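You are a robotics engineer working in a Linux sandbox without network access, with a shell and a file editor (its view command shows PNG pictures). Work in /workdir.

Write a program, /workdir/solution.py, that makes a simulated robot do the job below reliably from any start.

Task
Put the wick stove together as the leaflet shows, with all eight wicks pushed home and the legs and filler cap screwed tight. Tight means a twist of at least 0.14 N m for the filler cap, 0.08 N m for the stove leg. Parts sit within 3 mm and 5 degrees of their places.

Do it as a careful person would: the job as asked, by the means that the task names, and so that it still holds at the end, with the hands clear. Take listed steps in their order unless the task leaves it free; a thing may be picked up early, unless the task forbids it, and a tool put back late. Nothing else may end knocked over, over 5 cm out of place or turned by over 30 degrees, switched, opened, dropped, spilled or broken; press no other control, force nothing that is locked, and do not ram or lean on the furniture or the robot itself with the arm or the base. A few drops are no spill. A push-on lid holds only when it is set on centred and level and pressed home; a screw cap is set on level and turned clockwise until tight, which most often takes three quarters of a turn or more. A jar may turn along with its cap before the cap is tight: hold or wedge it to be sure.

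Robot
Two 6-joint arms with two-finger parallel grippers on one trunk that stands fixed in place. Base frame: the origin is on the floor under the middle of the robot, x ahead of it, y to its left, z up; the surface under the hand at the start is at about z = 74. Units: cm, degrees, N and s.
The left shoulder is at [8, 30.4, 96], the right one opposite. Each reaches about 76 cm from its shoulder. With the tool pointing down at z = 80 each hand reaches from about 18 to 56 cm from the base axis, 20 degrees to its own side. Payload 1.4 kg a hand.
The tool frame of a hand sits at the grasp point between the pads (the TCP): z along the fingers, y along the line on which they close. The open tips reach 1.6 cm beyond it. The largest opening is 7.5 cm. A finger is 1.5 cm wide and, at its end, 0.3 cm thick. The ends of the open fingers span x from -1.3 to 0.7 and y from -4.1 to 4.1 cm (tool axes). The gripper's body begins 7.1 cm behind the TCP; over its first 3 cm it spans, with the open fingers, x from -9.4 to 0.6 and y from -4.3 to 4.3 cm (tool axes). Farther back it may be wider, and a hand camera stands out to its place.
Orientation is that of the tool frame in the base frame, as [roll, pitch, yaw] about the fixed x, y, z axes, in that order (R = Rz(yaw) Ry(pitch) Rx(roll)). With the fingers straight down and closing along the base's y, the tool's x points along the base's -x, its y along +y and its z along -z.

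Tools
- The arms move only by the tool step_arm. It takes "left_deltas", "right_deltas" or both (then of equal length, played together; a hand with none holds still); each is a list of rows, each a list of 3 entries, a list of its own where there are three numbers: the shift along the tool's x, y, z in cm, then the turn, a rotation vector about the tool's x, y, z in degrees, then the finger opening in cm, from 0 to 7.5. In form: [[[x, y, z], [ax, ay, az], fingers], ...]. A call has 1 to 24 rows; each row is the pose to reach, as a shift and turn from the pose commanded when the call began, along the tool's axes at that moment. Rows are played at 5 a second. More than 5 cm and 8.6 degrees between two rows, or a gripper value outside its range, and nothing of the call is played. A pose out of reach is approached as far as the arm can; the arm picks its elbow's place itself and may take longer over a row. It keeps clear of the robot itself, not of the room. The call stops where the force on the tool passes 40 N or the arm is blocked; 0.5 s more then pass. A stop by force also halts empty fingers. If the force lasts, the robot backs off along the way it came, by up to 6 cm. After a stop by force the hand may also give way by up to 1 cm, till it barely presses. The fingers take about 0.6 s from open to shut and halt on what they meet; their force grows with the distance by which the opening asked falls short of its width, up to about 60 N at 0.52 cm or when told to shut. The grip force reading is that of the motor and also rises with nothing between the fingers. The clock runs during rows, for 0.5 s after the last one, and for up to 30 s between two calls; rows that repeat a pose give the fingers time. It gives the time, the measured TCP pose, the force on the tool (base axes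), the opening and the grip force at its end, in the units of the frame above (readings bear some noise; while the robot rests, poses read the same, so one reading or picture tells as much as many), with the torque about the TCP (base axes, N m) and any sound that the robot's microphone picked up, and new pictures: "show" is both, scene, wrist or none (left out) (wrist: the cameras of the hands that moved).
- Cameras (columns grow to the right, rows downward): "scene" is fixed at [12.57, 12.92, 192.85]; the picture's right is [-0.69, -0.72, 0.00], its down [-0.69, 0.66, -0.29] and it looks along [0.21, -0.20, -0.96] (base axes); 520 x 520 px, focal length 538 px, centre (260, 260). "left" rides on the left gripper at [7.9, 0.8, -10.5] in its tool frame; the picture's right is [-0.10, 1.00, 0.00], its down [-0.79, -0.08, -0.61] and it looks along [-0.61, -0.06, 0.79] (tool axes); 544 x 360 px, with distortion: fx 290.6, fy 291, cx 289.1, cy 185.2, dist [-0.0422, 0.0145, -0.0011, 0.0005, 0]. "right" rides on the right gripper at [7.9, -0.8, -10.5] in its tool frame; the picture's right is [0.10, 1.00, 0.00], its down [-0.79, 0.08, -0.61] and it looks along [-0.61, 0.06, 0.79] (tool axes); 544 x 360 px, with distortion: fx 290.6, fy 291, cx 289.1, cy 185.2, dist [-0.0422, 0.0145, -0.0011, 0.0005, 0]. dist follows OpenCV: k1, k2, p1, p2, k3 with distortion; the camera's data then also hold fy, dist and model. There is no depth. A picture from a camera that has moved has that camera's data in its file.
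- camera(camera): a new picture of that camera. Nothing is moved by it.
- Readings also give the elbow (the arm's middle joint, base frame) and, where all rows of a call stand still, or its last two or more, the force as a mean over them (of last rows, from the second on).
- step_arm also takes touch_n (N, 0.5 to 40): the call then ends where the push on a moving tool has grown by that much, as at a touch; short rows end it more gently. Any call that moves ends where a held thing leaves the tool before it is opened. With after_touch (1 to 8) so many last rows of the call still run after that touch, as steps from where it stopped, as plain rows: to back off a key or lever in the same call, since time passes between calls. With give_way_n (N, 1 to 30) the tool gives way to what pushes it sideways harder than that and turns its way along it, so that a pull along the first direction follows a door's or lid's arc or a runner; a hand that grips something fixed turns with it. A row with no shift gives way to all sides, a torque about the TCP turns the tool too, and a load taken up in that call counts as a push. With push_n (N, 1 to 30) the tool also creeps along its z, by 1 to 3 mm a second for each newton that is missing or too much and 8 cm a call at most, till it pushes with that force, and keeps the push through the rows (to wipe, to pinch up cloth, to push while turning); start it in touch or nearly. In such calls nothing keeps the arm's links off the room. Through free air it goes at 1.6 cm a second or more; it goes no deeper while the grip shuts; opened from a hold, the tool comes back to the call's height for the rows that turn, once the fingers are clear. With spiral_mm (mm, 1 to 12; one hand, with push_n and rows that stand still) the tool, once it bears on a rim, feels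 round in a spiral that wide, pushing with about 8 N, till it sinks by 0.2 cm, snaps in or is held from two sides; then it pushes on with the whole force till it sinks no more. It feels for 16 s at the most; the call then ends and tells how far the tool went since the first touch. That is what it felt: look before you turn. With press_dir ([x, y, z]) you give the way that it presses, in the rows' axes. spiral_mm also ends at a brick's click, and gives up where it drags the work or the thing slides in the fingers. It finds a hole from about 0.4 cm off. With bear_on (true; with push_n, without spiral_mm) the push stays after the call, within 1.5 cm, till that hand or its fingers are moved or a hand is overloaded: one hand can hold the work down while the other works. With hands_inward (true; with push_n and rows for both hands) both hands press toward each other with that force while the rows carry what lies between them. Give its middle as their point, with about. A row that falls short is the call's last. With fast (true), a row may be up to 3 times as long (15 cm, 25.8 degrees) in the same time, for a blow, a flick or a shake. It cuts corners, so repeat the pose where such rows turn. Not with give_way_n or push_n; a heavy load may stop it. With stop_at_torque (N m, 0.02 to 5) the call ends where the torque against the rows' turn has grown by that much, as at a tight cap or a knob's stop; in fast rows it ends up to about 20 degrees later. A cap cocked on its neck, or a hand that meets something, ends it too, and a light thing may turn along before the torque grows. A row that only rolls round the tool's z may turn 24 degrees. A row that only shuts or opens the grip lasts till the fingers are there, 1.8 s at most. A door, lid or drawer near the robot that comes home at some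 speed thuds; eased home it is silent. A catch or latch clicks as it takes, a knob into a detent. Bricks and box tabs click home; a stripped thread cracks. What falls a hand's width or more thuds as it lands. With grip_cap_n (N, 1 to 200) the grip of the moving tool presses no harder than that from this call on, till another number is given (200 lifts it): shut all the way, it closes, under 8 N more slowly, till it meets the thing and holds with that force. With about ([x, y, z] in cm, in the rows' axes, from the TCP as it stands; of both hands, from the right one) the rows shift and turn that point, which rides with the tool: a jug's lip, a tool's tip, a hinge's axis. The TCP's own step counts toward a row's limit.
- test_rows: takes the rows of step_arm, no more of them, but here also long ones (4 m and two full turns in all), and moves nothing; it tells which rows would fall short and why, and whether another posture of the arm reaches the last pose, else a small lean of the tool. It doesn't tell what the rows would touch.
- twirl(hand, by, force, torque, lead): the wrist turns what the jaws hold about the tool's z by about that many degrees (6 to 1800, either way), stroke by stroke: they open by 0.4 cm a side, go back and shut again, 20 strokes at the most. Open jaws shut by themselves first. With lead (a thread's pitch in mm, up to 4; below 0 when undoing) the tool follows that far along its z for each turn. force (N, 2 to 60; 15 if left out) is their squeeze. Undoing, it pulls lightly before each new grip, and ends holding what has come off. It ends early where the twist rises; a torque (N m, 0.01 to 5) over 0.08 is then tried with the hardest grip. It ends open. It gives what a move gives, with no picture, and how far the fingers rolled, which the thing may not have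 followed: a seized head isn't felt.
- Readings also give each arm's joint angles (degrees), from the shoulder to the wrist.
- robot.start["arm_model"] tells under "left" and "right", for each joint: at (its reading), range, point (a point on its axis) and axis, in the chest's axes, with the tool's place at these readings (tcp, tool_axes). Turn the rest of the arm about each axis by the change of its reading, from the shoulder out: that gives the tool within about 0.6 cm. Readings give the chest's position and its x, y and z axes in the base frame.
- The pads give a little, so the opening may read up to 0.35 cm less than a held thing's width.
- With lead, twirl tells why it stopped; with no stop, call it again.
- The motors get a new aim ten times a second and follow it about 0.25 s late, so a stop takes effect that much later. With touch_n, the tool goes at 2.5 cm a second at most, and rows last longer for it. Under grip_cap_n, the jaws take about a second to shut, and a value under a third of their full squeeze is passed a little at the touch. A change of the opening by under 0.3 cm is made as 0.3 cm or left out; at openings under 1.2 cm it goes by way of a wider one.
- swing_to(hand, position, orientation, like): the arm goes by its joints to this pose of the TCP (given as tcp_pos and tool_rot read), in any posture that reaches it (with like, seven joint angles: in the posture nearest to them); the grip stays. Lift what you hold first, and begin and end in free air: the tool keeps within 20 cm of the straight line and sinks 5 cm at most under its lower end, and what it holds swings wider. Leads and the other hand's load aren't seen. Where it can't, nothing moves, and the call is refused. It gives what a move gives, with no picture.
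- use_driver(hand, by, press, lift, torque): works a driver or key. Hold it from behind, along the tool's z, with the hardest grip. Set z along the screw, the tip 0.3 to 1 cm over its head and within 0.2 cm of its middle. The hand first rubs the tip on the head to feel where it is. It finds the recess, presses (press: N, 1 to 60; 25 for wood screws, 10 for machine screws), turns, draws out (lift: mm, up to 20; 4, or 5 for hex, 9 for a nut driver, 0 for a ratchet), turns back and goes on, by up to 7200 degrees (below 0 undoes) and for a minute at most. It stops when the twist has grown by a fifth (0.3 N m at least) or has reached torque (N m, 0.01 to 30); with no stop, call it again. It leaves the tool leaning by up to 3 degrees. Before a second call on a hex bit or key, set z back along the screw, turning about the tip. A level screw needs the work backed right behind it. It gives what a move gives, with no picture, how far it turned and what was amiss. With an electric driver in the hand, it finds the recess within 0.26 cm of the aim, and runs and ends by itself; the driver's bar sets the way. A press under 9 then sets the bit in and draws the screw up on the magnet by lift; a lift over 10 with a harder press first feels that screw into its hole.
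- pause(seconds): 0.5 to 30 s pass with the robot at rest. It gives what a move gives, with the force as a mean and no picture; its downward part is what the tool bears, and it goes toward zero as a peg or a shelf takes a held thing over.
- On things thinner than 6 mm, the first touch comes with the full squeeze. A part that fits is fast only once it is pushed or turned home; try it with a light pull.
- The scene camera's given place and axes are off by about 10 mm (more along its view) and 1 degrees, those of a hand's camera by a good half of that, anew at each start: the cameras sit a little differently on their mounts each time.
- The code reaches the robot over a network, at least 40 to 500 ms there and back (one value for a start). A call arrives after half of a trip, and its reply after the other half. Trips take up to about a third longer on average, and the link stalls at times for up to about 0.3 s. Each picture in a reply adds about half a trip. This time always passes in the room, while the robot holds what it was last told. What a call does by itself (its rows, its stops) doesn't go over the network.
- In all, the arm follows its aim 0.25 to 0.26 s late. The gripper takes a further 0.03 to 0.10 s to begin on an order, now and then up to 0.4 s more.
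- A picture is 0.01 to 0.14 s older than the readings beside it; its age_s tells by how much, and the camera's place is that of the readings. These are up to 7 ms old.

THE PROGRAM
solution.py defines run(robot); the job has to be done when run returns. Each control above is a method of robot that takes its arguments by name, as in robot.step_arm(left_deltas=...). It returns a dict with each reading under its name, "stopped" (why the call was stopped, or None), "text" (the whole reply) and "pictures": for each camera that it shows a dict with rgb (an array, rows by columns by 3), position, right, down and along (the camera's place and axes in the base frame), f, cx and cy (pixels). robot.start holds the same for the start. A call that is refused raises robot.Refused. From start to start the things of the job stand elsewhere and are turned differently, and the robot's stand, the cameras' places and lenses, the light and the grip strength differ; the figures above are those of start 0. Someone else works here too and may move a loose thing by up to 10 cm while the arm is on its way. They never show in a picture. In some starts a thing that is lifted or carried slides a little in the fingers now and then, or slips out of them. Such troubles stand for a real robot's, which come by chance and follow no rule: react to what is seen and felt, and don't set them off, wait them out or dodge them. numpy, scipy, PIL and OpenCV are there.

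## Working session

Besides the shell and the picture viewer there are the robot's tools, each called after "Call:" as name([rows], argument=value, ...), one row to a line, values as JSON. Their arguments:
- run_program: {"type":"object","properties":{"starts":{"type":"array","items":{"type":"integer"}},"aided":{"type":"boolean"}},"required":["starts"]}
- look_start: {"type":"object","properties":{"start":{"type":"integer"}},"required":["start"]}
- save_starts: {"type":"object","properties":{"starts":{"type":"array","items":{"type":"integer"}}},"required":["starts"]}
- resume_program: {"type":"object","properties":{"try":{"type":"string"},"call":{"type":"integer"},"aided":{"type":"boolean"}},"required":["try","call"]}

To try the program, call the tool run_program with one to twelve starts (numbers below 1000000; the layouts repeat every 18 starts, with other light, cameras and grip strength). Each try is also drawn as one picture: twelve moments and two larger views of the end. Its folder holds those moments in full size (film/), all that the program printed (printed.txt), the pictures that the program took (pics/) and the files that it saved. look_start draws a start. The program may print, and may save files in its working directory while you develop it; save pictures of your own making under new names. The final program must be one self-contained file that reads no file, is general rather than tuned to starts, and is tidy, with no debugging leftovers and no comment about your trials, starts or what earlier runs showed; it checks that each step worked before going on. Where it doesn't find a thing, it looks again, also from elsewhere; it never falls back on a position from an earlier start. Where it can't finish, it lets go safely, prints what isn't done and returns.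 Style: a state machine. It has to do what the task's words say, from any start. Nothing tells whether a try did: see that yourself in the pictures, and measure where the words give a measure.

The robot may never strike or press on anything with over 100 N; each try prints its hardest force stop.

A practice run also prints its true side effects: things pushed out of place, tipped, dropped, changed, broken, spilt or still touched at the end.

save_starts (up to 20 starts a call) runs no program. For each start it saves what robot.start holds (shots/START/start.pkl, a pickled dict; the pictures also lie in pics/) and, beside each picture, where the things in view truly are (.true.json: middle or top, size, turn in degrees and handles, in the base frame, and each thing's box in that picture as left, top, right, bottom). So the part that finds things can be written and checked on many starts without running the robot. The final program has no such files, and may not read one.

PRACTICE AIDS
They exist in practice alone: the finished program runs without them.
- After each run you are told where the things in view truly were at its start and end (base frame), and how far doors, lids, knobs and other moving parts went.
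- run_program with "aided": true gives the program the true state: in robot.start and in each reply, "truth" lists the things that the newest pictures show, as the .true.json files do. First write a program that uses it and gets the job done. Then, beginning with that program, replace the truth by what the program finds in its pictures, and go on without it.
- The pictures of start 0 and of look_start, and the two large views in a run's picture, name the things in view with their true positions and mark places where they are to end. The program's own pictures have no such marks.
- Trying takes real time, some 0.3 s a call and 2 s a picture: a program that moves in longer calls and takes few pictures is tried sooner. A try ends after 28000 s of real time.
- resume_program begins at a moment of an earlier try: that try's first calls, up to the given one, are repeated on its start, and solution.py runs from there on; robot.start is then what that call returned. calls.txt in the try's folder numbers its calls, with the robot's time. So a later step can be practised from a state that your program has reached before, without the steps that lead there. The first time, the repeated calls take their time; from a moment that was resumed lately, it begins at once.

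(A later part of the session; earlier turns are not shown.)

Call:
run_program(starts=[0,4,8,11,13,14,15,16], aided=true)

```text
start 0: the program ran to its end; ended at 954 s after 317 calls; force stops 2, the hardest at 47 N; side effects: none; picture: runs/039_start0/film.png
truly, at the start (base frame, cm): stove tank middle [42.3, 2.2, 79.0], turned -92.0 degrees; cotton wick middle [25.5, -13.7, 80.2], turned -90.0 degrees; cotton wick middle [25.5, -17.2, 80.2], turned -90.0 degrees; cotton wick middle [25.5, -20.7, 80.2], turned -90.0 degrees; cotton wick middle [25.5, -24.2, 80.2], turned -90.0 degrees; cotton wick middle [25.5, -27.7, 80.2], turned -90.0 degrees; cotton wick middle [25.5, -31.2, 80.2], turned -90.0 degrees; cotton wick middle [25.5, -34.7, 80.2], turned -90.0 degrees; cotton wick middle [25.5, -38.2, 80.2], turned -90.0 degrees; narrow pierced sleeve middle [23.5, -0.7, 77.5], turned 111.0 degrees; flame spreader middle [34.5, -24.0, 76.3], turned -90.0 degrees; wide pierced sleeve middle [46.6, -20.2, 79.9], turned -171.0 degrees; burner casing middle [53.5, -41.6, 80.9], turned -56.0 degrees; top ring middle [43.0, 27.7, 77.0], turned -93.0 degrees; pan rest middle [21.0, -20.2, 75.5], turned -42.0 degrees; pan rest middle [21.3, -38.6, 75.5], turned -71.0 degrees
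truly, at the end (base frame, cm): stove tank middle [42.5, 2.1, 79.0], turned -93.0 degrees; cotton wick middle [25.5, -13.8, 80.2], turned -90.0 degrees; cotton wick middle [25.5, -17.3, 80.2], turned -90.0 degrees; cotton wick middle [25.5, -20.8, 80.2], turned -90.0 degrees; cotton wick middle [25.5, -24.3, 80.2], turned -90.0 degrees; cotton wick middle [25.5, -27.8, 80.2], turned -90.0 degrees; cotton wick middle [25.5, -31.3, 80.2], turned -90.0 degrees; cotton wick middle [25.5, -34.8, 80.2], turned -90.0 degrees; cotton wick middle [25.5, -38.3, 80.2], turned -90.0 degrees; narrow pierced sleeve middle [23.5, -0.7, 77.5], turned 111.0 degrees; flame spreader middle [34.5, -24.0, 76.3], turned -90.0 degrees; wide pierced sleeve middle [46.6, -20.2, 79.9], turned -171.0 degrees; burner casing middle [53.5, -41.6, 80.9], turned -56.0 degrees; top ring middle [43.0, 27.7, 77.0], turned -93.0 degrees; pan rest middle [21.0, -20.2, 75.5], turned -42.0 degrees; pan rest middle [21.3, -38.6, 75.5], turned -71.0 degrees
carry: the leg slipped out of the fingers
carry: the leg slipped out of the fingers
pick_up: the fingers missed the leg
stop_over: the leg slipped out of the fingers
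stop_over: the leg slipped out of the fingers
pick_up: the leg is not where it was
pick_up: the left arm was held up
pick_up: the leg cannot be gripped that way
pick_up: the leg is not where it was
Not fitted: leg

start 4: the program ran to its end; ended at 1108 s after 406 calls; force stops 0; side effects: stove leg b on the floor; picture: runs/039_start4/film.png
truly, at the start (base frame, cm): stove tank middle [41.7, 13.3, 79.0], turned -86.0 degrees; cotton wick middle [25.5, -3.7, 80.2], turned -90.0 degrees; cotton wick middle [25.5, -7.2, 80.2], turned -90.0 degrees; cotton wick middle [25.5, -10.7, 80.2], turned -90.0 degrees; cotton wick middle [25.5, -14.2, 80.2], turned -90.0 degrees; cotton wick middle [25.5, -17.7, 80.2], turned -90.0 degrees; cotton wick middle [25.5, -21.2, 80.2], turned -90.0 degrees; cotton wick middle [25.5, -24.7, 80.2], turned -90.0 degrees; cotton wick middle [25.5, -28.2, 80.2], turned -90.0 degrees; narrow pierced sleeve middle [31.7, -3.6, 78.5], turned -117.0 degrees; flame spreader middle [34.5, -14.0, 76.3], turned -90.0 degrees; wide pierced sleeve middle [51.3, -11.0, 79.9], turned 86.0 degrees; burner casing middle [57.0, -28.4, 80.9], turned 122.0 degrees; top ring middle [42.7, 41.8, 77.0], turned -92.0 degrees; pan rest middle [35.9, -33.8, 75.5], turned -12.0 degrees; pan rest middle [21.1, -19.8, 75.5], turned 14.0 degrees
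truly, at the end (base frame, cm): stove tank middle [41.8, 13.3, 79.0], turned -86.0 degrees; cotton wick middle [25.5, -3.7, 80.2], turned -90.0 degrees; cotton wick middle [25.5, -7.2, 80.2], turned -90.0 degrees; cotton wick middle [25.5, -10.7, 80.2], turned -90.0 degrees; cotton wick middle [25.5, -14.2, 80.2], turned -90.0 degrees; cotton wick middle [25.5, -17.7, 80.2], turned -90.0 degrees; cotton wick middle [25.5, -21.2, 80.2], turned -90.0 degrees; cotton wick middle [25.5, -24.7, 80.2], turned -90.0 degrees; cotton wick middle [25.5, -28.2, 80.2], turned -90.0 degrees; narrow pierced sleeve middle [31.7, -3.6, 78.5], turned -117.0 degrees; flame spreader middle [34.5, -14.0, 76.3], turned -90.0 degrees; wide pierced sleeve middle [51.3, -11.0, 79.9], turned 86.0 degrees; burner casing middle [57.0, -28.4, 80.9], turned 122.0 degrees; top ring middle [42.7, 41.8, 77.0], turned -92.0 degrees; pan rest middle [35.9, -33.8, 75.5], turned -12.0 degrees; pan rest middle [21.1, -19.8, 75.5], turned 14.0 degrees
carry: the leg slipped out of the fingers
carry: the leg slipped out of the fingers
pick_up: the fingers missed the leg
pick_up: the fingers missed the leg
pick_up: the leg cannot be gripped that way
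pick_up: the leg cannot be gripped that way
pick_up: the left arm was held up
pick_up: the fingers missed the leg
carry: the leg slipped out of the fingers
The stove is put together.

start 8: the program ran to its end; ended at 736 s after 242 calls; force stops 0; side effects: none; picture: runs/039_start8/film.png
truly, at the start (base frame, cm): stove tank middle [41.9, 20.8, 79.0], turned -91.0 degrees; cotton wick middle [25.5, 1.2, 80.2], turned -90.0 degrees; cotton wick middle [25.5, -2.3, 80.2], turned -90.0 degrees; cotton wick middle [25.5, -5.8, 80.2], turned -90.0 degrees; cotton wick middle [25.5, -9.3, 80.2], turned -90.0 degrees; cotton wick middle [25.5, -12.8, 80.2], turned -90.0 degrees; cotton wick middle [25.5, -16.3, 80.2], turned -90.0 degrees; cotton wick middle [25.5, -19.8, 80.2], turned -90.0 degrees; cotton wick middle [25.5, -23.3, 80.2], turned -90.0 degrees; narrow pierced sleeve middle [23.5, 12.7, 77.5], turned 177.0 degrees; flame spreader middle [34.5, -9.0, 76.3], turned -90.0 degrees; wide pierced sleeve middle [50.6, -9.7, 79.9], turned 14.0 degrees; burner casing middle [48.4, -23.5, 81.2], turned -164.0 degrees; top ring middle [44.5, 45.5, 77.0], turned -90.0 degrees; pan rest middle [28.5, -20.5, 76.5], turned -87.0 degrees; pan rest middle [32.8, -30.7, 75.5], turned -7.0 degrees
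truly, at the end (base frame, cm): stove tank middle [41.9, 20.8, 79.0], turned -91.0 degrees; cotton wick middle [25.5, 1.2, 80.2], turned -90.0 degrees; cotton wick middle [25.5, -2.3, 80.2], turned -90.0 degrees; cotton wick middle [25.5, -5.8, 80.2], turned -90.0 degrees; cotton wick middle [25.5, -9.3, 80.2], turned -90.0 degrees; cotton wick middle [25.5, -12.8, 80.2], turned -90.0 degrees; cotton wick middle [25.5, -16.3, 80.2], turned -90.0 degrees; cotton wick middle [25.5, -19.8, 80.2], turned -90.0 degrees; cotton wick middle [25.5, -23.3, 80.2], turned -90.0 degrees; narrow pierced sleeve middle [23.5, 12.7, 77.5], turned 177.0 degrees; flame spreader middle [34.5, -9.0, 76.3], turned -90.0 degrees; wide pierced sleeve middle [50.6, -9.7, 79.9], turned 14.0 degrees; burner casing middle [48.4, -23.5, 81.2], turned -164.0 degrees; top ring middle [44.5, 45.5, 77.0], turned -90.0 degrees; pan rest middle [28.5, -20.5, 76.5], turned -87.0 degrees; pan rest middle [32.8, -30.7, 75.5], turned -7.0 degrees
carry: the leg slipped out of the fingers
carry: the leg slipped out of the fingers
pick_up: the leg cannot be gripped that way
pick_up: the leg cannot be gripped that way
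pick_up: the leg cannot be gripped that way
pick_up: the leg cannot be gripped that way
pick_up: the leg cannot be gripped that way
pick_up: the leg cannot be gripped that way
pick_up: the leg cannot be gripped that way
Not fitted: leg

start 11: the program ran to its end; ended at 1381 s after 602 calls; force stops 0; side effects: stove leg b on the floor; stove leg a is still touched; picture: runs/039_start11/film.png
truly, at the start (base frame, cm): stove tank middle [53.5, 8.0, 79.0], turned -90.0 degrees; cotton wick middle [40.5, -8.7, 80.2], turned -90.0 degrees; cotton wick middle [40.5, -12.2, 80.2], turned -90.0 degrees; cotton wick middle [40.5, -15.7, 80.2], turned -90.0 degrees; cotton wick middle [40.5, -19.2, 80.2], turned -90.0 degrees; cotton wick middle [40.5, -22.7, 80.2], turned -90.0 degrees; cotton wick middle [40.5, -26.2, 80.2], turned -90.0 degrees; cotton wick middle [40.5, -29.7, 80.2], turned -90.0 degrees; cotton wick middle [40.5, -33.2, 80.2], turned -90.0 degrees; narrow pierced sleeve middle [53.6, -7.0, 78.5], turned -73.0 degrees; flame spreader middle [49.5, -19.0, 76.3], turned -90.0 degrees; wide pierced sleeve middle [73.8, -20.5, 79.5], turned 54.0 degrees; burner casing middle [61.5, -38.1, 80.9], turned -175.0 degrees; top ring middle [59.5, 35.5, 77.0], turned -90.0 degrees; pan rest middle [52.0, -38.9, 75.5], turned -73.0 degrees; pan rest middle [60.6, -25.1, 76.5], turned 69.0 degrees
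truly, at the end (base frame, cm): stove tank middle [48.6, 11.2, 79.1], turned -53.0 degrees; cotton wick middle [40.5, -33.2, 80.2], turned -90.0 degrees; narrow pierced sleeve middle [53.6, -7.0, 78.5], turned -73.0 degrees; flame spreader middle [49.5, -19.0, 76.3], turned -90.0 degrees; wide pierced sleeve middle [73.8, -20.5, 79.5], turned 54.0 degrees; burner casing middle [61.5, -38.1, 80.9], turned -175.0 degrees; top ring middle [59.6, 35.5, 77.0], turned -90.0 degrees; pan rest middle [52.0, -38.9, 75.5], turned -73.0 degrees; pan rest middle [60.6, -25.1, 76.5], turned 69.0 degrees; filler cap middle [43.6, 21.9, 75.7], turned 145.0 degrees; stove leg middle [40.7, 14.5, 86.8], turned -98.0 degrees; stove leg middle [55.5, 16.3, 86.5], turned 77.0 degrees; ring board middle [54.5, 35.5, 75.2], turned -90.0 degrees; wick board middle [54.5, -21.0, 76.2], turned -90.0 degrees; leaflet middle [84.1, 10.9, 87.3], turned -89.0 degrees
carry: the leg slipped out of the fingers
carry: the leg slipped out of the fingers
pick_up: the leg is not where it was
recover: no leg is to be found
pick_up: the leg is not where it was
carry: the leg slipped out of the fingers
pick_up: the leg is not where it was
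fasten: the leg does not come tight
The stove is put together.

start 13: the program ran to its end; ended at 1236 s after 444 calls; force stops 0; side effects: stove leg b on the floor; picture: runs/039_start13/film.png
truly, at the start (base frame, cm): stove tank middle [45.0, 13.0, 79.0], turned -89.0 degrees; cotton wick middle [30.5, -3.7, 80.2], turned -90.0 degrees; cotton wick middle [30.5, -7.2, 80.2], turned -90.0 degrees; cotton wick middle [30.5, -10.7, 80.2], turned -90.0 degrees; cotton wick middle [30.5, -14.2, 80.2], turned -90.0 degrees; cotton wick middle [30.5, -17.7, 80.2], turned -90.0 degrees; cotton wick middle [30.5, -21.2, 80.2], turned -90.0 degrees; cotton wick middle [30.5, -24.7, 80.2], turned -90.0 degrees; cotton wick middle [30.5, -28.2, 80.2], turned -90.0 degrees; narrow pierced sleeve middle [38.0, -2.4, 78.5], turned 61.0 degrees; flame spreader middle [39.5, -14.0, 76.3], turned -90.0 degrees; wide pierced sleeve middle [48.8, -11.9, 79.9], turned 0.0 degrees; burner casing middle [45.6, -28.6, 81.2], turned -145.0 degrees; top ring middle [49.4, 39.6, 77.0], turned -90.0 degrees; pan rest middle [26.6, -21.4, 75.5], turned 89.0 degrees; pan rest middle [26.0, -12.1, 74.4], turned -63.0 degrees
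truly, at the end (base frame, cm): stove tank middle [44.2, 14.0, 79.0], turned -94.0 degrees; cotton wick middle [30.5, -3.7, 80.2], turned -90.0 degrees; cotton wick middle [30.5, -7.2, 80.2], turned -90.0 degrees; cotton wick middle [30.5, -10.7, 80.2], turned -90.0 degrees; cotton wick middle [30.5, -14.2, 80.2], turned -90.0 degrees; cotton wick middle [30.5, -17.7, 80.2], turned -90.0 degrees; cotton wick middle [30.5, -21.2, 80.2], turned -90.0 degrees; cotton wick middle [30.5, -24.7, 80.2], turned -90.0 degrees; cotton wick middle [30.5, -28.2, 80.2], turned -90.0 degrees; narrow pierced sleeve middle [38.0, -2.4, 78.5], turned 61.0 degrees; flame spreader middle [39.5, -14.0, 76.3], turned -90.0 degrees; wide pierced sleeve middle [48.8, -11.9, 79.9], turned 0.0 degrees; burner casing middle [45.6, -28.6, 81.2], turned -145.0 degrees; top ring middle [49.4, 39.6, 77.0], turned -90.0 degrees; pan rest middle [26.6, -21.4, 75.5], turned 89.0 degrees; pan rest middle [26.0, -12.1, 74.4], turned -63.0 degrees
carry: the leg slipped out of the fingers
carry: the leg slipped out of the fingers
pick_up: the leg is not where it was
pick_up: the leg is not where it was
fetch: no hand can bring the leg to its place
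fetch: no hand can bring the leg to its place
fetch: no hand can bring the leg to its place
fetch: no hand can bring the leg to its place
Not fitted: leg

start 14: the program ran to its end; ended at 1115 s after 460 calls; force stops 0; side effects: stove leg a on the floor; picture: runs/039_start14/film.png
truly, at the start (base frame, cm): stove tank middle [45.4, 14.9, 79.0], turned -88.0 degrees; cotton wick middle [30.5, -3.7, 80.2], turned -90.0 degrees; cotton wick middle [30.5, -7.2, 80.2], turned -90.0 degrees; cotton wick middle [30.5, -10.7, 80.2], turned -90.0 degrees; cotton wick middle [30.5, -14.2, 80.2], turned -90.0 degrees; cotton wick middle [30.5, -17.7, 80.2], turned -90.0 degrees; cotton wick middle [30.5, -21.2, 80.2], turned -90.0 degrees; cotton wick middle [30.5, -24.7, 80.2], turned -90.0 degrees; cotton wick middle [30.5, -28.2, 80.2], turned -90.0 degrees; narrow pierced sleeve middle [31.9, -33.2, 77.5], turned -10.0 degrees; flame spreader middle [39.5, -14.0, 76.3], turned -90.0 degrees; wide pierced sleeve middle [44.7, -3.9, 79.9], turned 12.0 degrees; burner casing middle [51.9, -23.8, 81.2], turned -174.0 degrees; top ring middle [47.2, 42.4, 77.0], turned -93.0 degrees; pan rest middle [49.8, -33.1, 75.5], turned -13.0 degrees; pan rest middle [41.5, -22.8, 76.5], turned -53.0 degrees
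truly, at the end (base frame, cm): stove tank middle [43.1, 15.1, 79.0], turned -93.0 degrees; cotton wick middle [30.5, -3.7, 80.2], turned -90.0 degrees; cotton wick middle [30.5, -7.2, 80.2], turned -90.0 degrees; cotton wick middle [30.5, -10.7, 80.2], turned -90.0 degrees; cotton wick middle [30.5, -14.2, 80.2], turned -90.0 degrees; cotton wick middle [30.5, -17.7, 80.2], turned -90.0 degrees; cotton wick middle [30.5, -21.2, 80.2], turned -90.0 degrees; cotton wick middle [30.5, -24.7, 80.2], turned -90.0 degrees; cotton wick middle [30.5, -28.2, 80.2], turned -90.0 degrees; narrow pierced sleeve middle [31.9, -33.2, 77.5], turned -10.0 degrees; flame spreader middle [39.5, -14.0, 76.3], turned -90.0 degrees; wide pierced sleeve middle [44.7, -3.9, 79.9], turned 12.0 degrees; burner casing middle [51.9, -23.8, 81.2], turned -174.0 degrees; top ring middle [47.2, 42.4, 77.0], turned -93.0 degrees; pan rest middle [49.8, -33.1, 75.5], turned -13.0 degrees; pan rest middle [41.5, -22.8, 76.5], turned -53.0 degrees
carry: the leg slipped out of the fingers
carry: the leg slipped out of the fingers
pick_up: the leg is not where it was
pick_up: the fingers missed the leg
fetch: no hand can bring the leg to its place
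fetch: no hand can bring the leg to its place
fetch: no hand can bring the leg to its place
Not fitted: leg

start 15: the program ran to its end; ended at 1105 s after 463 calls; force stops 0; side effects: stove leg a on the floor; picture: runs/039_start15/film.png
truly, at the start (base frame, cm): stove tank middle [44.7, 17.7, 79.0], turned -91.0 degrees; cotton wick middle [35.5, 1.3, 80.2], turned -90.0 degrees; cotton wick middle [35.5, -2.2, 80.2], turned -90.0 degrees; cotton wick middle [35.5, -5.7, 80.2], turned -90.0 degrees; cotton wick middle [35.5, -9.2, 80.2], turned -90.0 degrees; cotton wick middle [35.5, -12.7, 80.2], turned -90.0 degrees; cotton wick middle [35.5, -16.2, 80.2], turned -90.0 degrees; cotton wick middle [35.5, -19.7, 80.2], turned -90.0 degrees; cotton wick middle [35.5, -23.2, 80.2], turned -90.0 degrees; narrow pierced sleeve middle [47.5, -0.1, 78.5], turned -131.0 degrees; flame spreader middle [44.5, -9.0, 76.3], turned -90.0 degrees; wide pierced sleeve middle [60.4, -8.0, 79.9], turned 67.0 degrees; burner casing middle [57.6, -22.9, 81.2], turned 104.0 degrees; top ring middle [53.6, 45.9, 77.0], turned -86.0 degrees; pan rest middle [31.0, -27.4, 75.5], turned -141.0 degrees; pan rest middle [30.9, -7.9, 75.5], turned 59.0 degrees
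truly, at the end (base frame, cm): stove tank middle [44.8, 17.7, 79.0], turned -92.0 degrees; cotton wick middle [35.5, 1.3, 80.2], turned -90.0 degrees; cotton wick middle [35.5, -2.2, 80.2], turned -90.0 degrees; cotton wick middle [35.5, -5.7, 80.2], turned -90.0 degrees; cotton wick middle [35.5, -9.2, 80.2], turned -90.0 degrees; cotton wick middle [35.5, -12.7, 80.2], turned -90.0 degrees; cotton wick middle [35.5, -16.2, 80.2], turned -90.0 degrees; cotton wick middle [35.5, -19.7, 80.2], turned -90.0 degrees; cotton wick middle [35.5, -23.2, 80.2], turned -90.0 degrees; narrow pierced sleeve middle [47.5, -0.1, 78.5], turned -131.0 degrees; flame spreader middle [44.5, -9.0, 76.3], turned -90.0 degrees; wide pierced sleeve middle [60.4, -8.0, 79.9], turned 67.0 degrees; burner casing middle [57.6, -22.9, 81.2], turned 104.0 degrees; top ring middle [53.6, 45.9, 77.0], turned -86.0 degrees; pan rest middle [31.0, -27.4, 75.5], turned -141.0 degrees; pan rest middle [30.9, -7.9, 75.5], turned 59.0 degrees
carry: the leg slipped out of the fingers
carry: the leg slipped out of the fingers
pick_up: the fingers missed the leg
pick_up: the fingers missed the leg
pick_up: the fingers missed the leg
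pick_up: the leg is not where it was
pick_up: the leg is not where it was
pick_up: the leg is not where it was
pick_up: the leg is not where it was
Not fitted: leg

start 16: the program ran to its end; ended at 868 s after 352 calls; force stops 0; side effects: stove leg b on the floor; picture: runs/039_start16/film.png
truly, at the start (base frame, cm): stove tank middle [38.0, 10.9, 79.0], turned -90.0 degrees; cotton wick middle [25.5, -8.7, 80.2], turned -90.0 degrees; cotton wick middle [25.5, -12.2, 80.2], turned -90.0 degrees; cotton wick middle [25.5, -15.7, 80.2], turned -90.0 degrees; cotton wick middle [25.5, -19.2, 80.2], turned -90.0 degrees; cotton wick middle [25.5, -22.7, 80.2], turned -90.0 degrees; cotton wick middle [25.5, -26.2, 80.2], turned -90.0 degrees; cotton wick middle [25.5, -29.7, 80.2], turned -90.0 degrees; cotton wick middle [25.5, -33.2, 80.2], turned -90.0 degrees; narrow pierced sleeve middle [34.5, -10.0, 78.5], turned -90.0 degrees; flame spreader middle [34.5, -19.0, 76.3], turned -90.0 degrees; wide pierced sleeve middle [44.3, -8.3, 79.9], turned 10.0 degrees; burner casing middle [47.9, -24.0, 81.2], turned -119.0 degrees; top ring middle [44.5, 35.5, 77.0], turned -90.0 degrees; pan rest middle [30.7, -39.3, 75.5], turned -126.0 degrees; pan rest middle [39.6, -38.4, 75.5], turned -61.0 degrees
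truly, at the end (base frame, cm): stove tank middle [37.3, 10.8, 79.0], turned -93.0 degrees; cotton wick middle [25.5, -8.7, 80.2], turned -90.0 degrees; cotton wick middle [25.5, -12.2, 80.2], turned -90.0 degrees; cotton wick middle [25.5, -15.7, 80.2], turned -90.0 degrees; cotton wick middle [25.5, -19.2, 80.2], turned -90.0 degrees; cotton wick middle [25.5, -22.7, 80.2], turned -90.0 degrees; cotton wick middle [25.5, -26.2, 80.2], turned -90.0 degrees; cotton wick middle [25.5, -29.7, 80.2], turned -90.0 degrees; cotton wick middle [25.5, -33.2, 80.2], turned -90.0 degrees; narrow pierced sleeve middle [34.5, -10.0, 78.5], turned -90.0 degrees; flame spreader middle [34.5, -19.0, 76.3], turned -90.0 degrees; wide pierced sleeve middle [44.3, -8.3, 79.9], turned 10.0 degrees; burner casing middle [47.9, -24.0, 81.2], turned -119.0 degrees; top ring middle [44.5, 35.5, 77.0], turned -90.0 degrees; pan rest middle [30.7, -39.3, 75.5], turned -126.0 degrees; pan rest middle [39.6, -38.4, 75.5], turned -61.0 degrees
carry: the leg slipped out of the fingers
carry: the leg slipped out of the fingers
pick_up: the leg cannot be gripped that way
pick_up: the leg cannot be gripped that way
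fetch: no hand can bring the leg to its place
pick_up: the leg cannot be gripped that way
stop_over: the left arm was held up
give_up: the left arm was held up
give_up: the left arm was held up
Not fitted: leg
```

```bash
cd /workdir && ls && ls runs 2>/dev/null | tail -12; wc -l src/*
```

```text
bak
dev
pics
runs
shots
solution.py
src
start0
038_start117
038_start118
038_start120
038_start121
039_start0
039_start11
039_start13
039_start14
039_start15
039_start16
039_start4
039_start8
   195 src/10_geometry.py
   505 src/20_vision.py
   301 src/25_parts.py
   241 src/30_hands.py
   173 src/35_room.py
   476 src/40_looking.py
   474 src/50_handling.py
   259 src/60_assembly.py
  2624 total
```

```bash
cd /workdir && cat dev/sum.sh dev/seg.sh; ONLY=1 dev/sum.sh 039 0 8 11 | cut -c1-200 | head -120
```

```text
#!/bin/bash
# sum.sh run(3 digits) [starts] : one line per seat
r=$1; shift; S="$@"; [ -z "$S" ] && S=$(ls -d /workdir/runs/${r}_start* | sed 's/.*start//' | sort -n)
for s in $S; do echo "=== $s"; python3 - /workdir/runs/${r}_start$s/log.txt "${ONLY:-}" <<'PY'
import sys,re
out=[];t='0';t0=0
for l in open(sys.argv[1]):
    l=re.sub(r'\s+',' ',l.replace('array','').strip()); m=re.match(r'#\d+ t(\d+)',l)
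    if m:
        t=int(m[1])
        if 'spiral' in l: out.append('spiral')
    elif l.startswith('PLAN'): m=re.match(r'PLAN (.*?) \[(.*?)\] (\d+)s (.)\S+ (\S+) (\S+) (\S+)(.*)',l); out.append(f"{m[1].split()[0]}({','.join('%.0f'%float(x) for x in m[2].split()[:2])}) {m[4]}{m[5]}"+(' via '+m[8] if m[8].strip() else ''))
    elif l.startswith('INSPECT'): out.append('I'+l[8:].replace('[ ','['))
    elif l.startswith('PECK'): out[-1:]=[out[-1]+'p'] if out and set(out[-1])=={'p'} else out[-1:]+['p']
    elif l.startswith('VANTAGE'): out.append('V')
    elif l.startswith('PUSHED'): out.append('L'+l[7:])
    elif l.startswith('SCREWED'): out.append(l[8:]+'d')
    elif l.startswith('TRUE (('): out.append('T'+re.sub(r'[()\[\] ]','',l[4:]))
    elif l.startswith('!! TROUBLE'): out.append('!'+l[11:].replace('the ','')+'@'+str(t))
    elif l.startswith(('Traceback','real')) or 'Error' in l: out.append(l[:80])
    elif l.startswith('== check'):
        s=' '.join(out)
        if not sys.argv[2] or '!' in s or 'spiral' in s or 'via' in s: print(f"#{l.split()[2]} {t-t0}s",s[:700])
        out=[];t0=t
print('end t',t,' '.join(out)[:900])
PY
done
#!/bin/bash
# seg.sh 030_start31 t0 t1 : compact log between two times
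awk -v a=$2 -v b=$3 '/^#[0-9]+ t/{t=substr($2,2)+0} t>=a&&t<=b' /workdir/runs/$1/log.txt | grep -vE "${4:-^   (fit[0-9]+ (tank|top ring)|EV)}" | sed -E 's/ Mz \S+//; s/stopped in row/row/; s/\(array\(//; s/ +/ /g; s/pan rest/rest/' | cut -c1-${W:-150}
=== 0
#255 365s leg(25,32) l20 leg(19,35) l5L via  [ 42.95 -27.82 75. ] !fingers missed leg@486 leg(30,33) l-15L via  [24.76 17.18 75.8 ] !leg slipped out of fingers@599 leg(18,35) l0L via  [ 42.95 -27.82 7
end t 954 leg(27,40) l-10L V !leg is not where it was@724 leg(36,31) l5L via  [24.76 17.18 75.8 ] !left arm was held up@834 leg(36,30) l5L via  [24.76 17.18 75.8 ] !leg cannot be gripped that way@869 
=== 8
#222 253s leg(26,55) l10 leg(20,44) l-20L !leg cannot be gripped that way@576 leg(20,43) l-10L V !leg cannot be gripped that way@607 leg(20,44) l-20L !leg cannot be gripped that way@634 !SKIPPED@634
end t 736 leg(20,43) l-20L !leg cannot be gripped that way@640 leg(20,43) l-20L V !leg cannot be gripped that way@669 leg(20,43) l35L !leg cannot be gripped that way@700 leg(19,43) l-30L !leg cannot b
=== 11
#362 440s leg(44,44) l20 leg(44,45) l20 V V !leg is not where it was@470 !no leg is to be found@812 !SKIPPED@812
end t 1381 leg(46,46) l10L via  [46.95 38.49 75.8 ] V !leg is not where it was@854 leg(45,46) l-15L via  [47.81 34.89 75. ] leg(48,35) l10 leg(41,43) l-15L via  [47.81 34.89 75. ] leg(48,35) l10 V !le
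```

```bash
cd /workdir && W=150 dev/seg.sh 039_start8 540 640 '^   (fit|EV)' | head -60; echo; W=150 dev/seg.sh 039_start11 850 1381 '^   (fit|EV)' | grep -v '^#' | head -70
```

```text
#205 t559 l 15x 15.8cm 105d > 35.48,71.11,88.82 F 4,7,2 o 7.5 
#207 t564 l 11x 9.5cm 73d > 43.17,67.06,84.83 F 1,2,-0 o 7.5 
 BEARS True [41.65 74.26 75.07] 89 []
-- fetch leg 
 PLAN leg [19.68 43.75 74.49] 16s left -20L 1.55 14.4 
-- pick_up leg 
#209 t576 l 23x 39.8cm 158d > 24.19,32.32,80.29 F 3,-1,-2 o 2.74 
!! TROUBLE the leg cannot be gripped that way
-- recover leg 
#211 t578 l 1x 0.2cm 0d > 24.15,32.22,80.22 F -1,1,1 o 2.74 
#212 t579 l 1x 0.0cm 0d > 24.15,32.22,80.22 F 0,2,1 o 2.74 
#213 t580 l 3x 4.0cm 0d > 24.14,32.31,84.07 F 0,-0,-2 o 2.74 
-- fetch leg 
 PLAN leg [19.72 43.3 74.88] 74s left -10L 1.55 20.8 
-- pick_up leg 
#214 t604 l 4x 4.0cm 14d > 24.77,32.47,80.25 F -2,1,1 o 2.74 
 VANTAGE [1. 3.]
#216 t607 l 4x 0.9cm 17d > 24.10,31.83,80.29 F 3,-0,-1 o 2.74 
!! TROUBLE the leg cannot be gripped that way
-- recover leg 
#218 t609 l 1x 0.3cm 0d > 24.09,31.82,80.20 F 1,1,3 o 2.74 
#219 t610 l 1x 0.0cm 0d > 24.09,31.82,80.21 F 0,1,2 o 2.74 
#220 t611 l 3x 4.0cm 0d > 24.00,31.77,84.04 F 1,1,-2 o 2.74 
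-- fetch leg 
 PLAN leg [19.66 43.74 74.94] 69s left -20L 1.55 27.6 
-- pick_up leg 
#221 t634 l 3x 3.9cm 11d > 24.05,32.34,80.28 F -2,1,2 o 2.74 
!! TROUBLE the leg cannot be gripped that way
-- give_up leg 
!! TROUBLE SKIPPED
== checkpoint 222 1 done real 1400s cpu 339s
-- fetch leg 
 PLAN leg [19.71 43.33 75.01] 8s left -20L 1.55 16.5 
-- pick_up leg 
#223 t640 l 2x 0.6cm 4d > 23.81,31.86,80.46 F 2,-1,-2 o 2.74 
!! TROUBLE the leg cannot be gripped that way
-- recover leg 

!! TROUBLE the leg is not where it was
-- recover leg [12.86, -7.49, -0.12]), 0)
 CANDIDATE [50.69 39.08 75.85] 90
 BEARS True [49.07 40.17 75.89] 90 [([45.8, 42.1, 76.5], 83), ([-6.7, 31.7, 0.8], 89)]
-- fetch leg 
 PLAN leg [44.67 45.61 75.87] 63s left -15L 1.45 19.3 [47.81 34.89 75. ]
-- pick_up leg 
-- stop_over leg 
-- fetch leg 
 PLAN leg [47.81 34.89 75. ] 8s left 10 1.55 0.3 
-- pick_up leg 
 DROP [47.97 33.42 89.04]
-- recover leg [12.86, -7.49, -0.12]), 0)
 CANDIDATE [45.03 39.26 75.79] 90
 BEARS True [46.22 38.85 75.86] 90 [([43.3, 40.1, 75.8], 89), ([-6.7, 31.7, 0.8], 89)]
-- fetch leg 
 PLAN leg [40.87 43.35 75.81] 36s left -15L 1.45 17.7 [47.81 34.89 75. ]
-- pick_up leg 
-- stop_over leg 
-- fetch leg 
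 PLAN leg [47.81 34.89 75. ] 3s left 10 1.55 0.3 
-- pick_up leg 
 VANTAGE [ 1. 18.]
!! TROUBLE the leg is not where it was
-- recover leg [12.86, -7.49, -0.12]), 0)
 CANDIDATE [46.52 27.91 75.79] 90
 BEARS True [46.92 27.98 75.58] 90 [([45.4, 29.1, 75.7], 89), ([-6.7, 31.7, 0.8], 89)]
-- fetch leg 
 PLAN leg [42.53 22.53 75.53] 36s left 10L 1.45 31.4 [46.95 38.49 75.8 ]
-- pick_up leg 
-- stop_over leg 
-- fetch leg 
 PLAN leg [46.95 38.49 75.8 ] 3s left -10L 1.55 12.9 
-- pick_up leg 
-- carry leg 
-- insert leg 
 PECK
 OFF [0.19 1.26 0.71]
 OFF [ 0.15 -0.32 0.19]
 OFF [0.05 0.29 1.06]
-- fasten leg [-0.03, -0.06, 0.28]), 0)
!! TROUBLE the leg does not come tight
!! TROUBLE TIME LIMIT
!! TROUBLE SKIPPED
!! TROUBLE TIME LIMIT
real 2859 s
```

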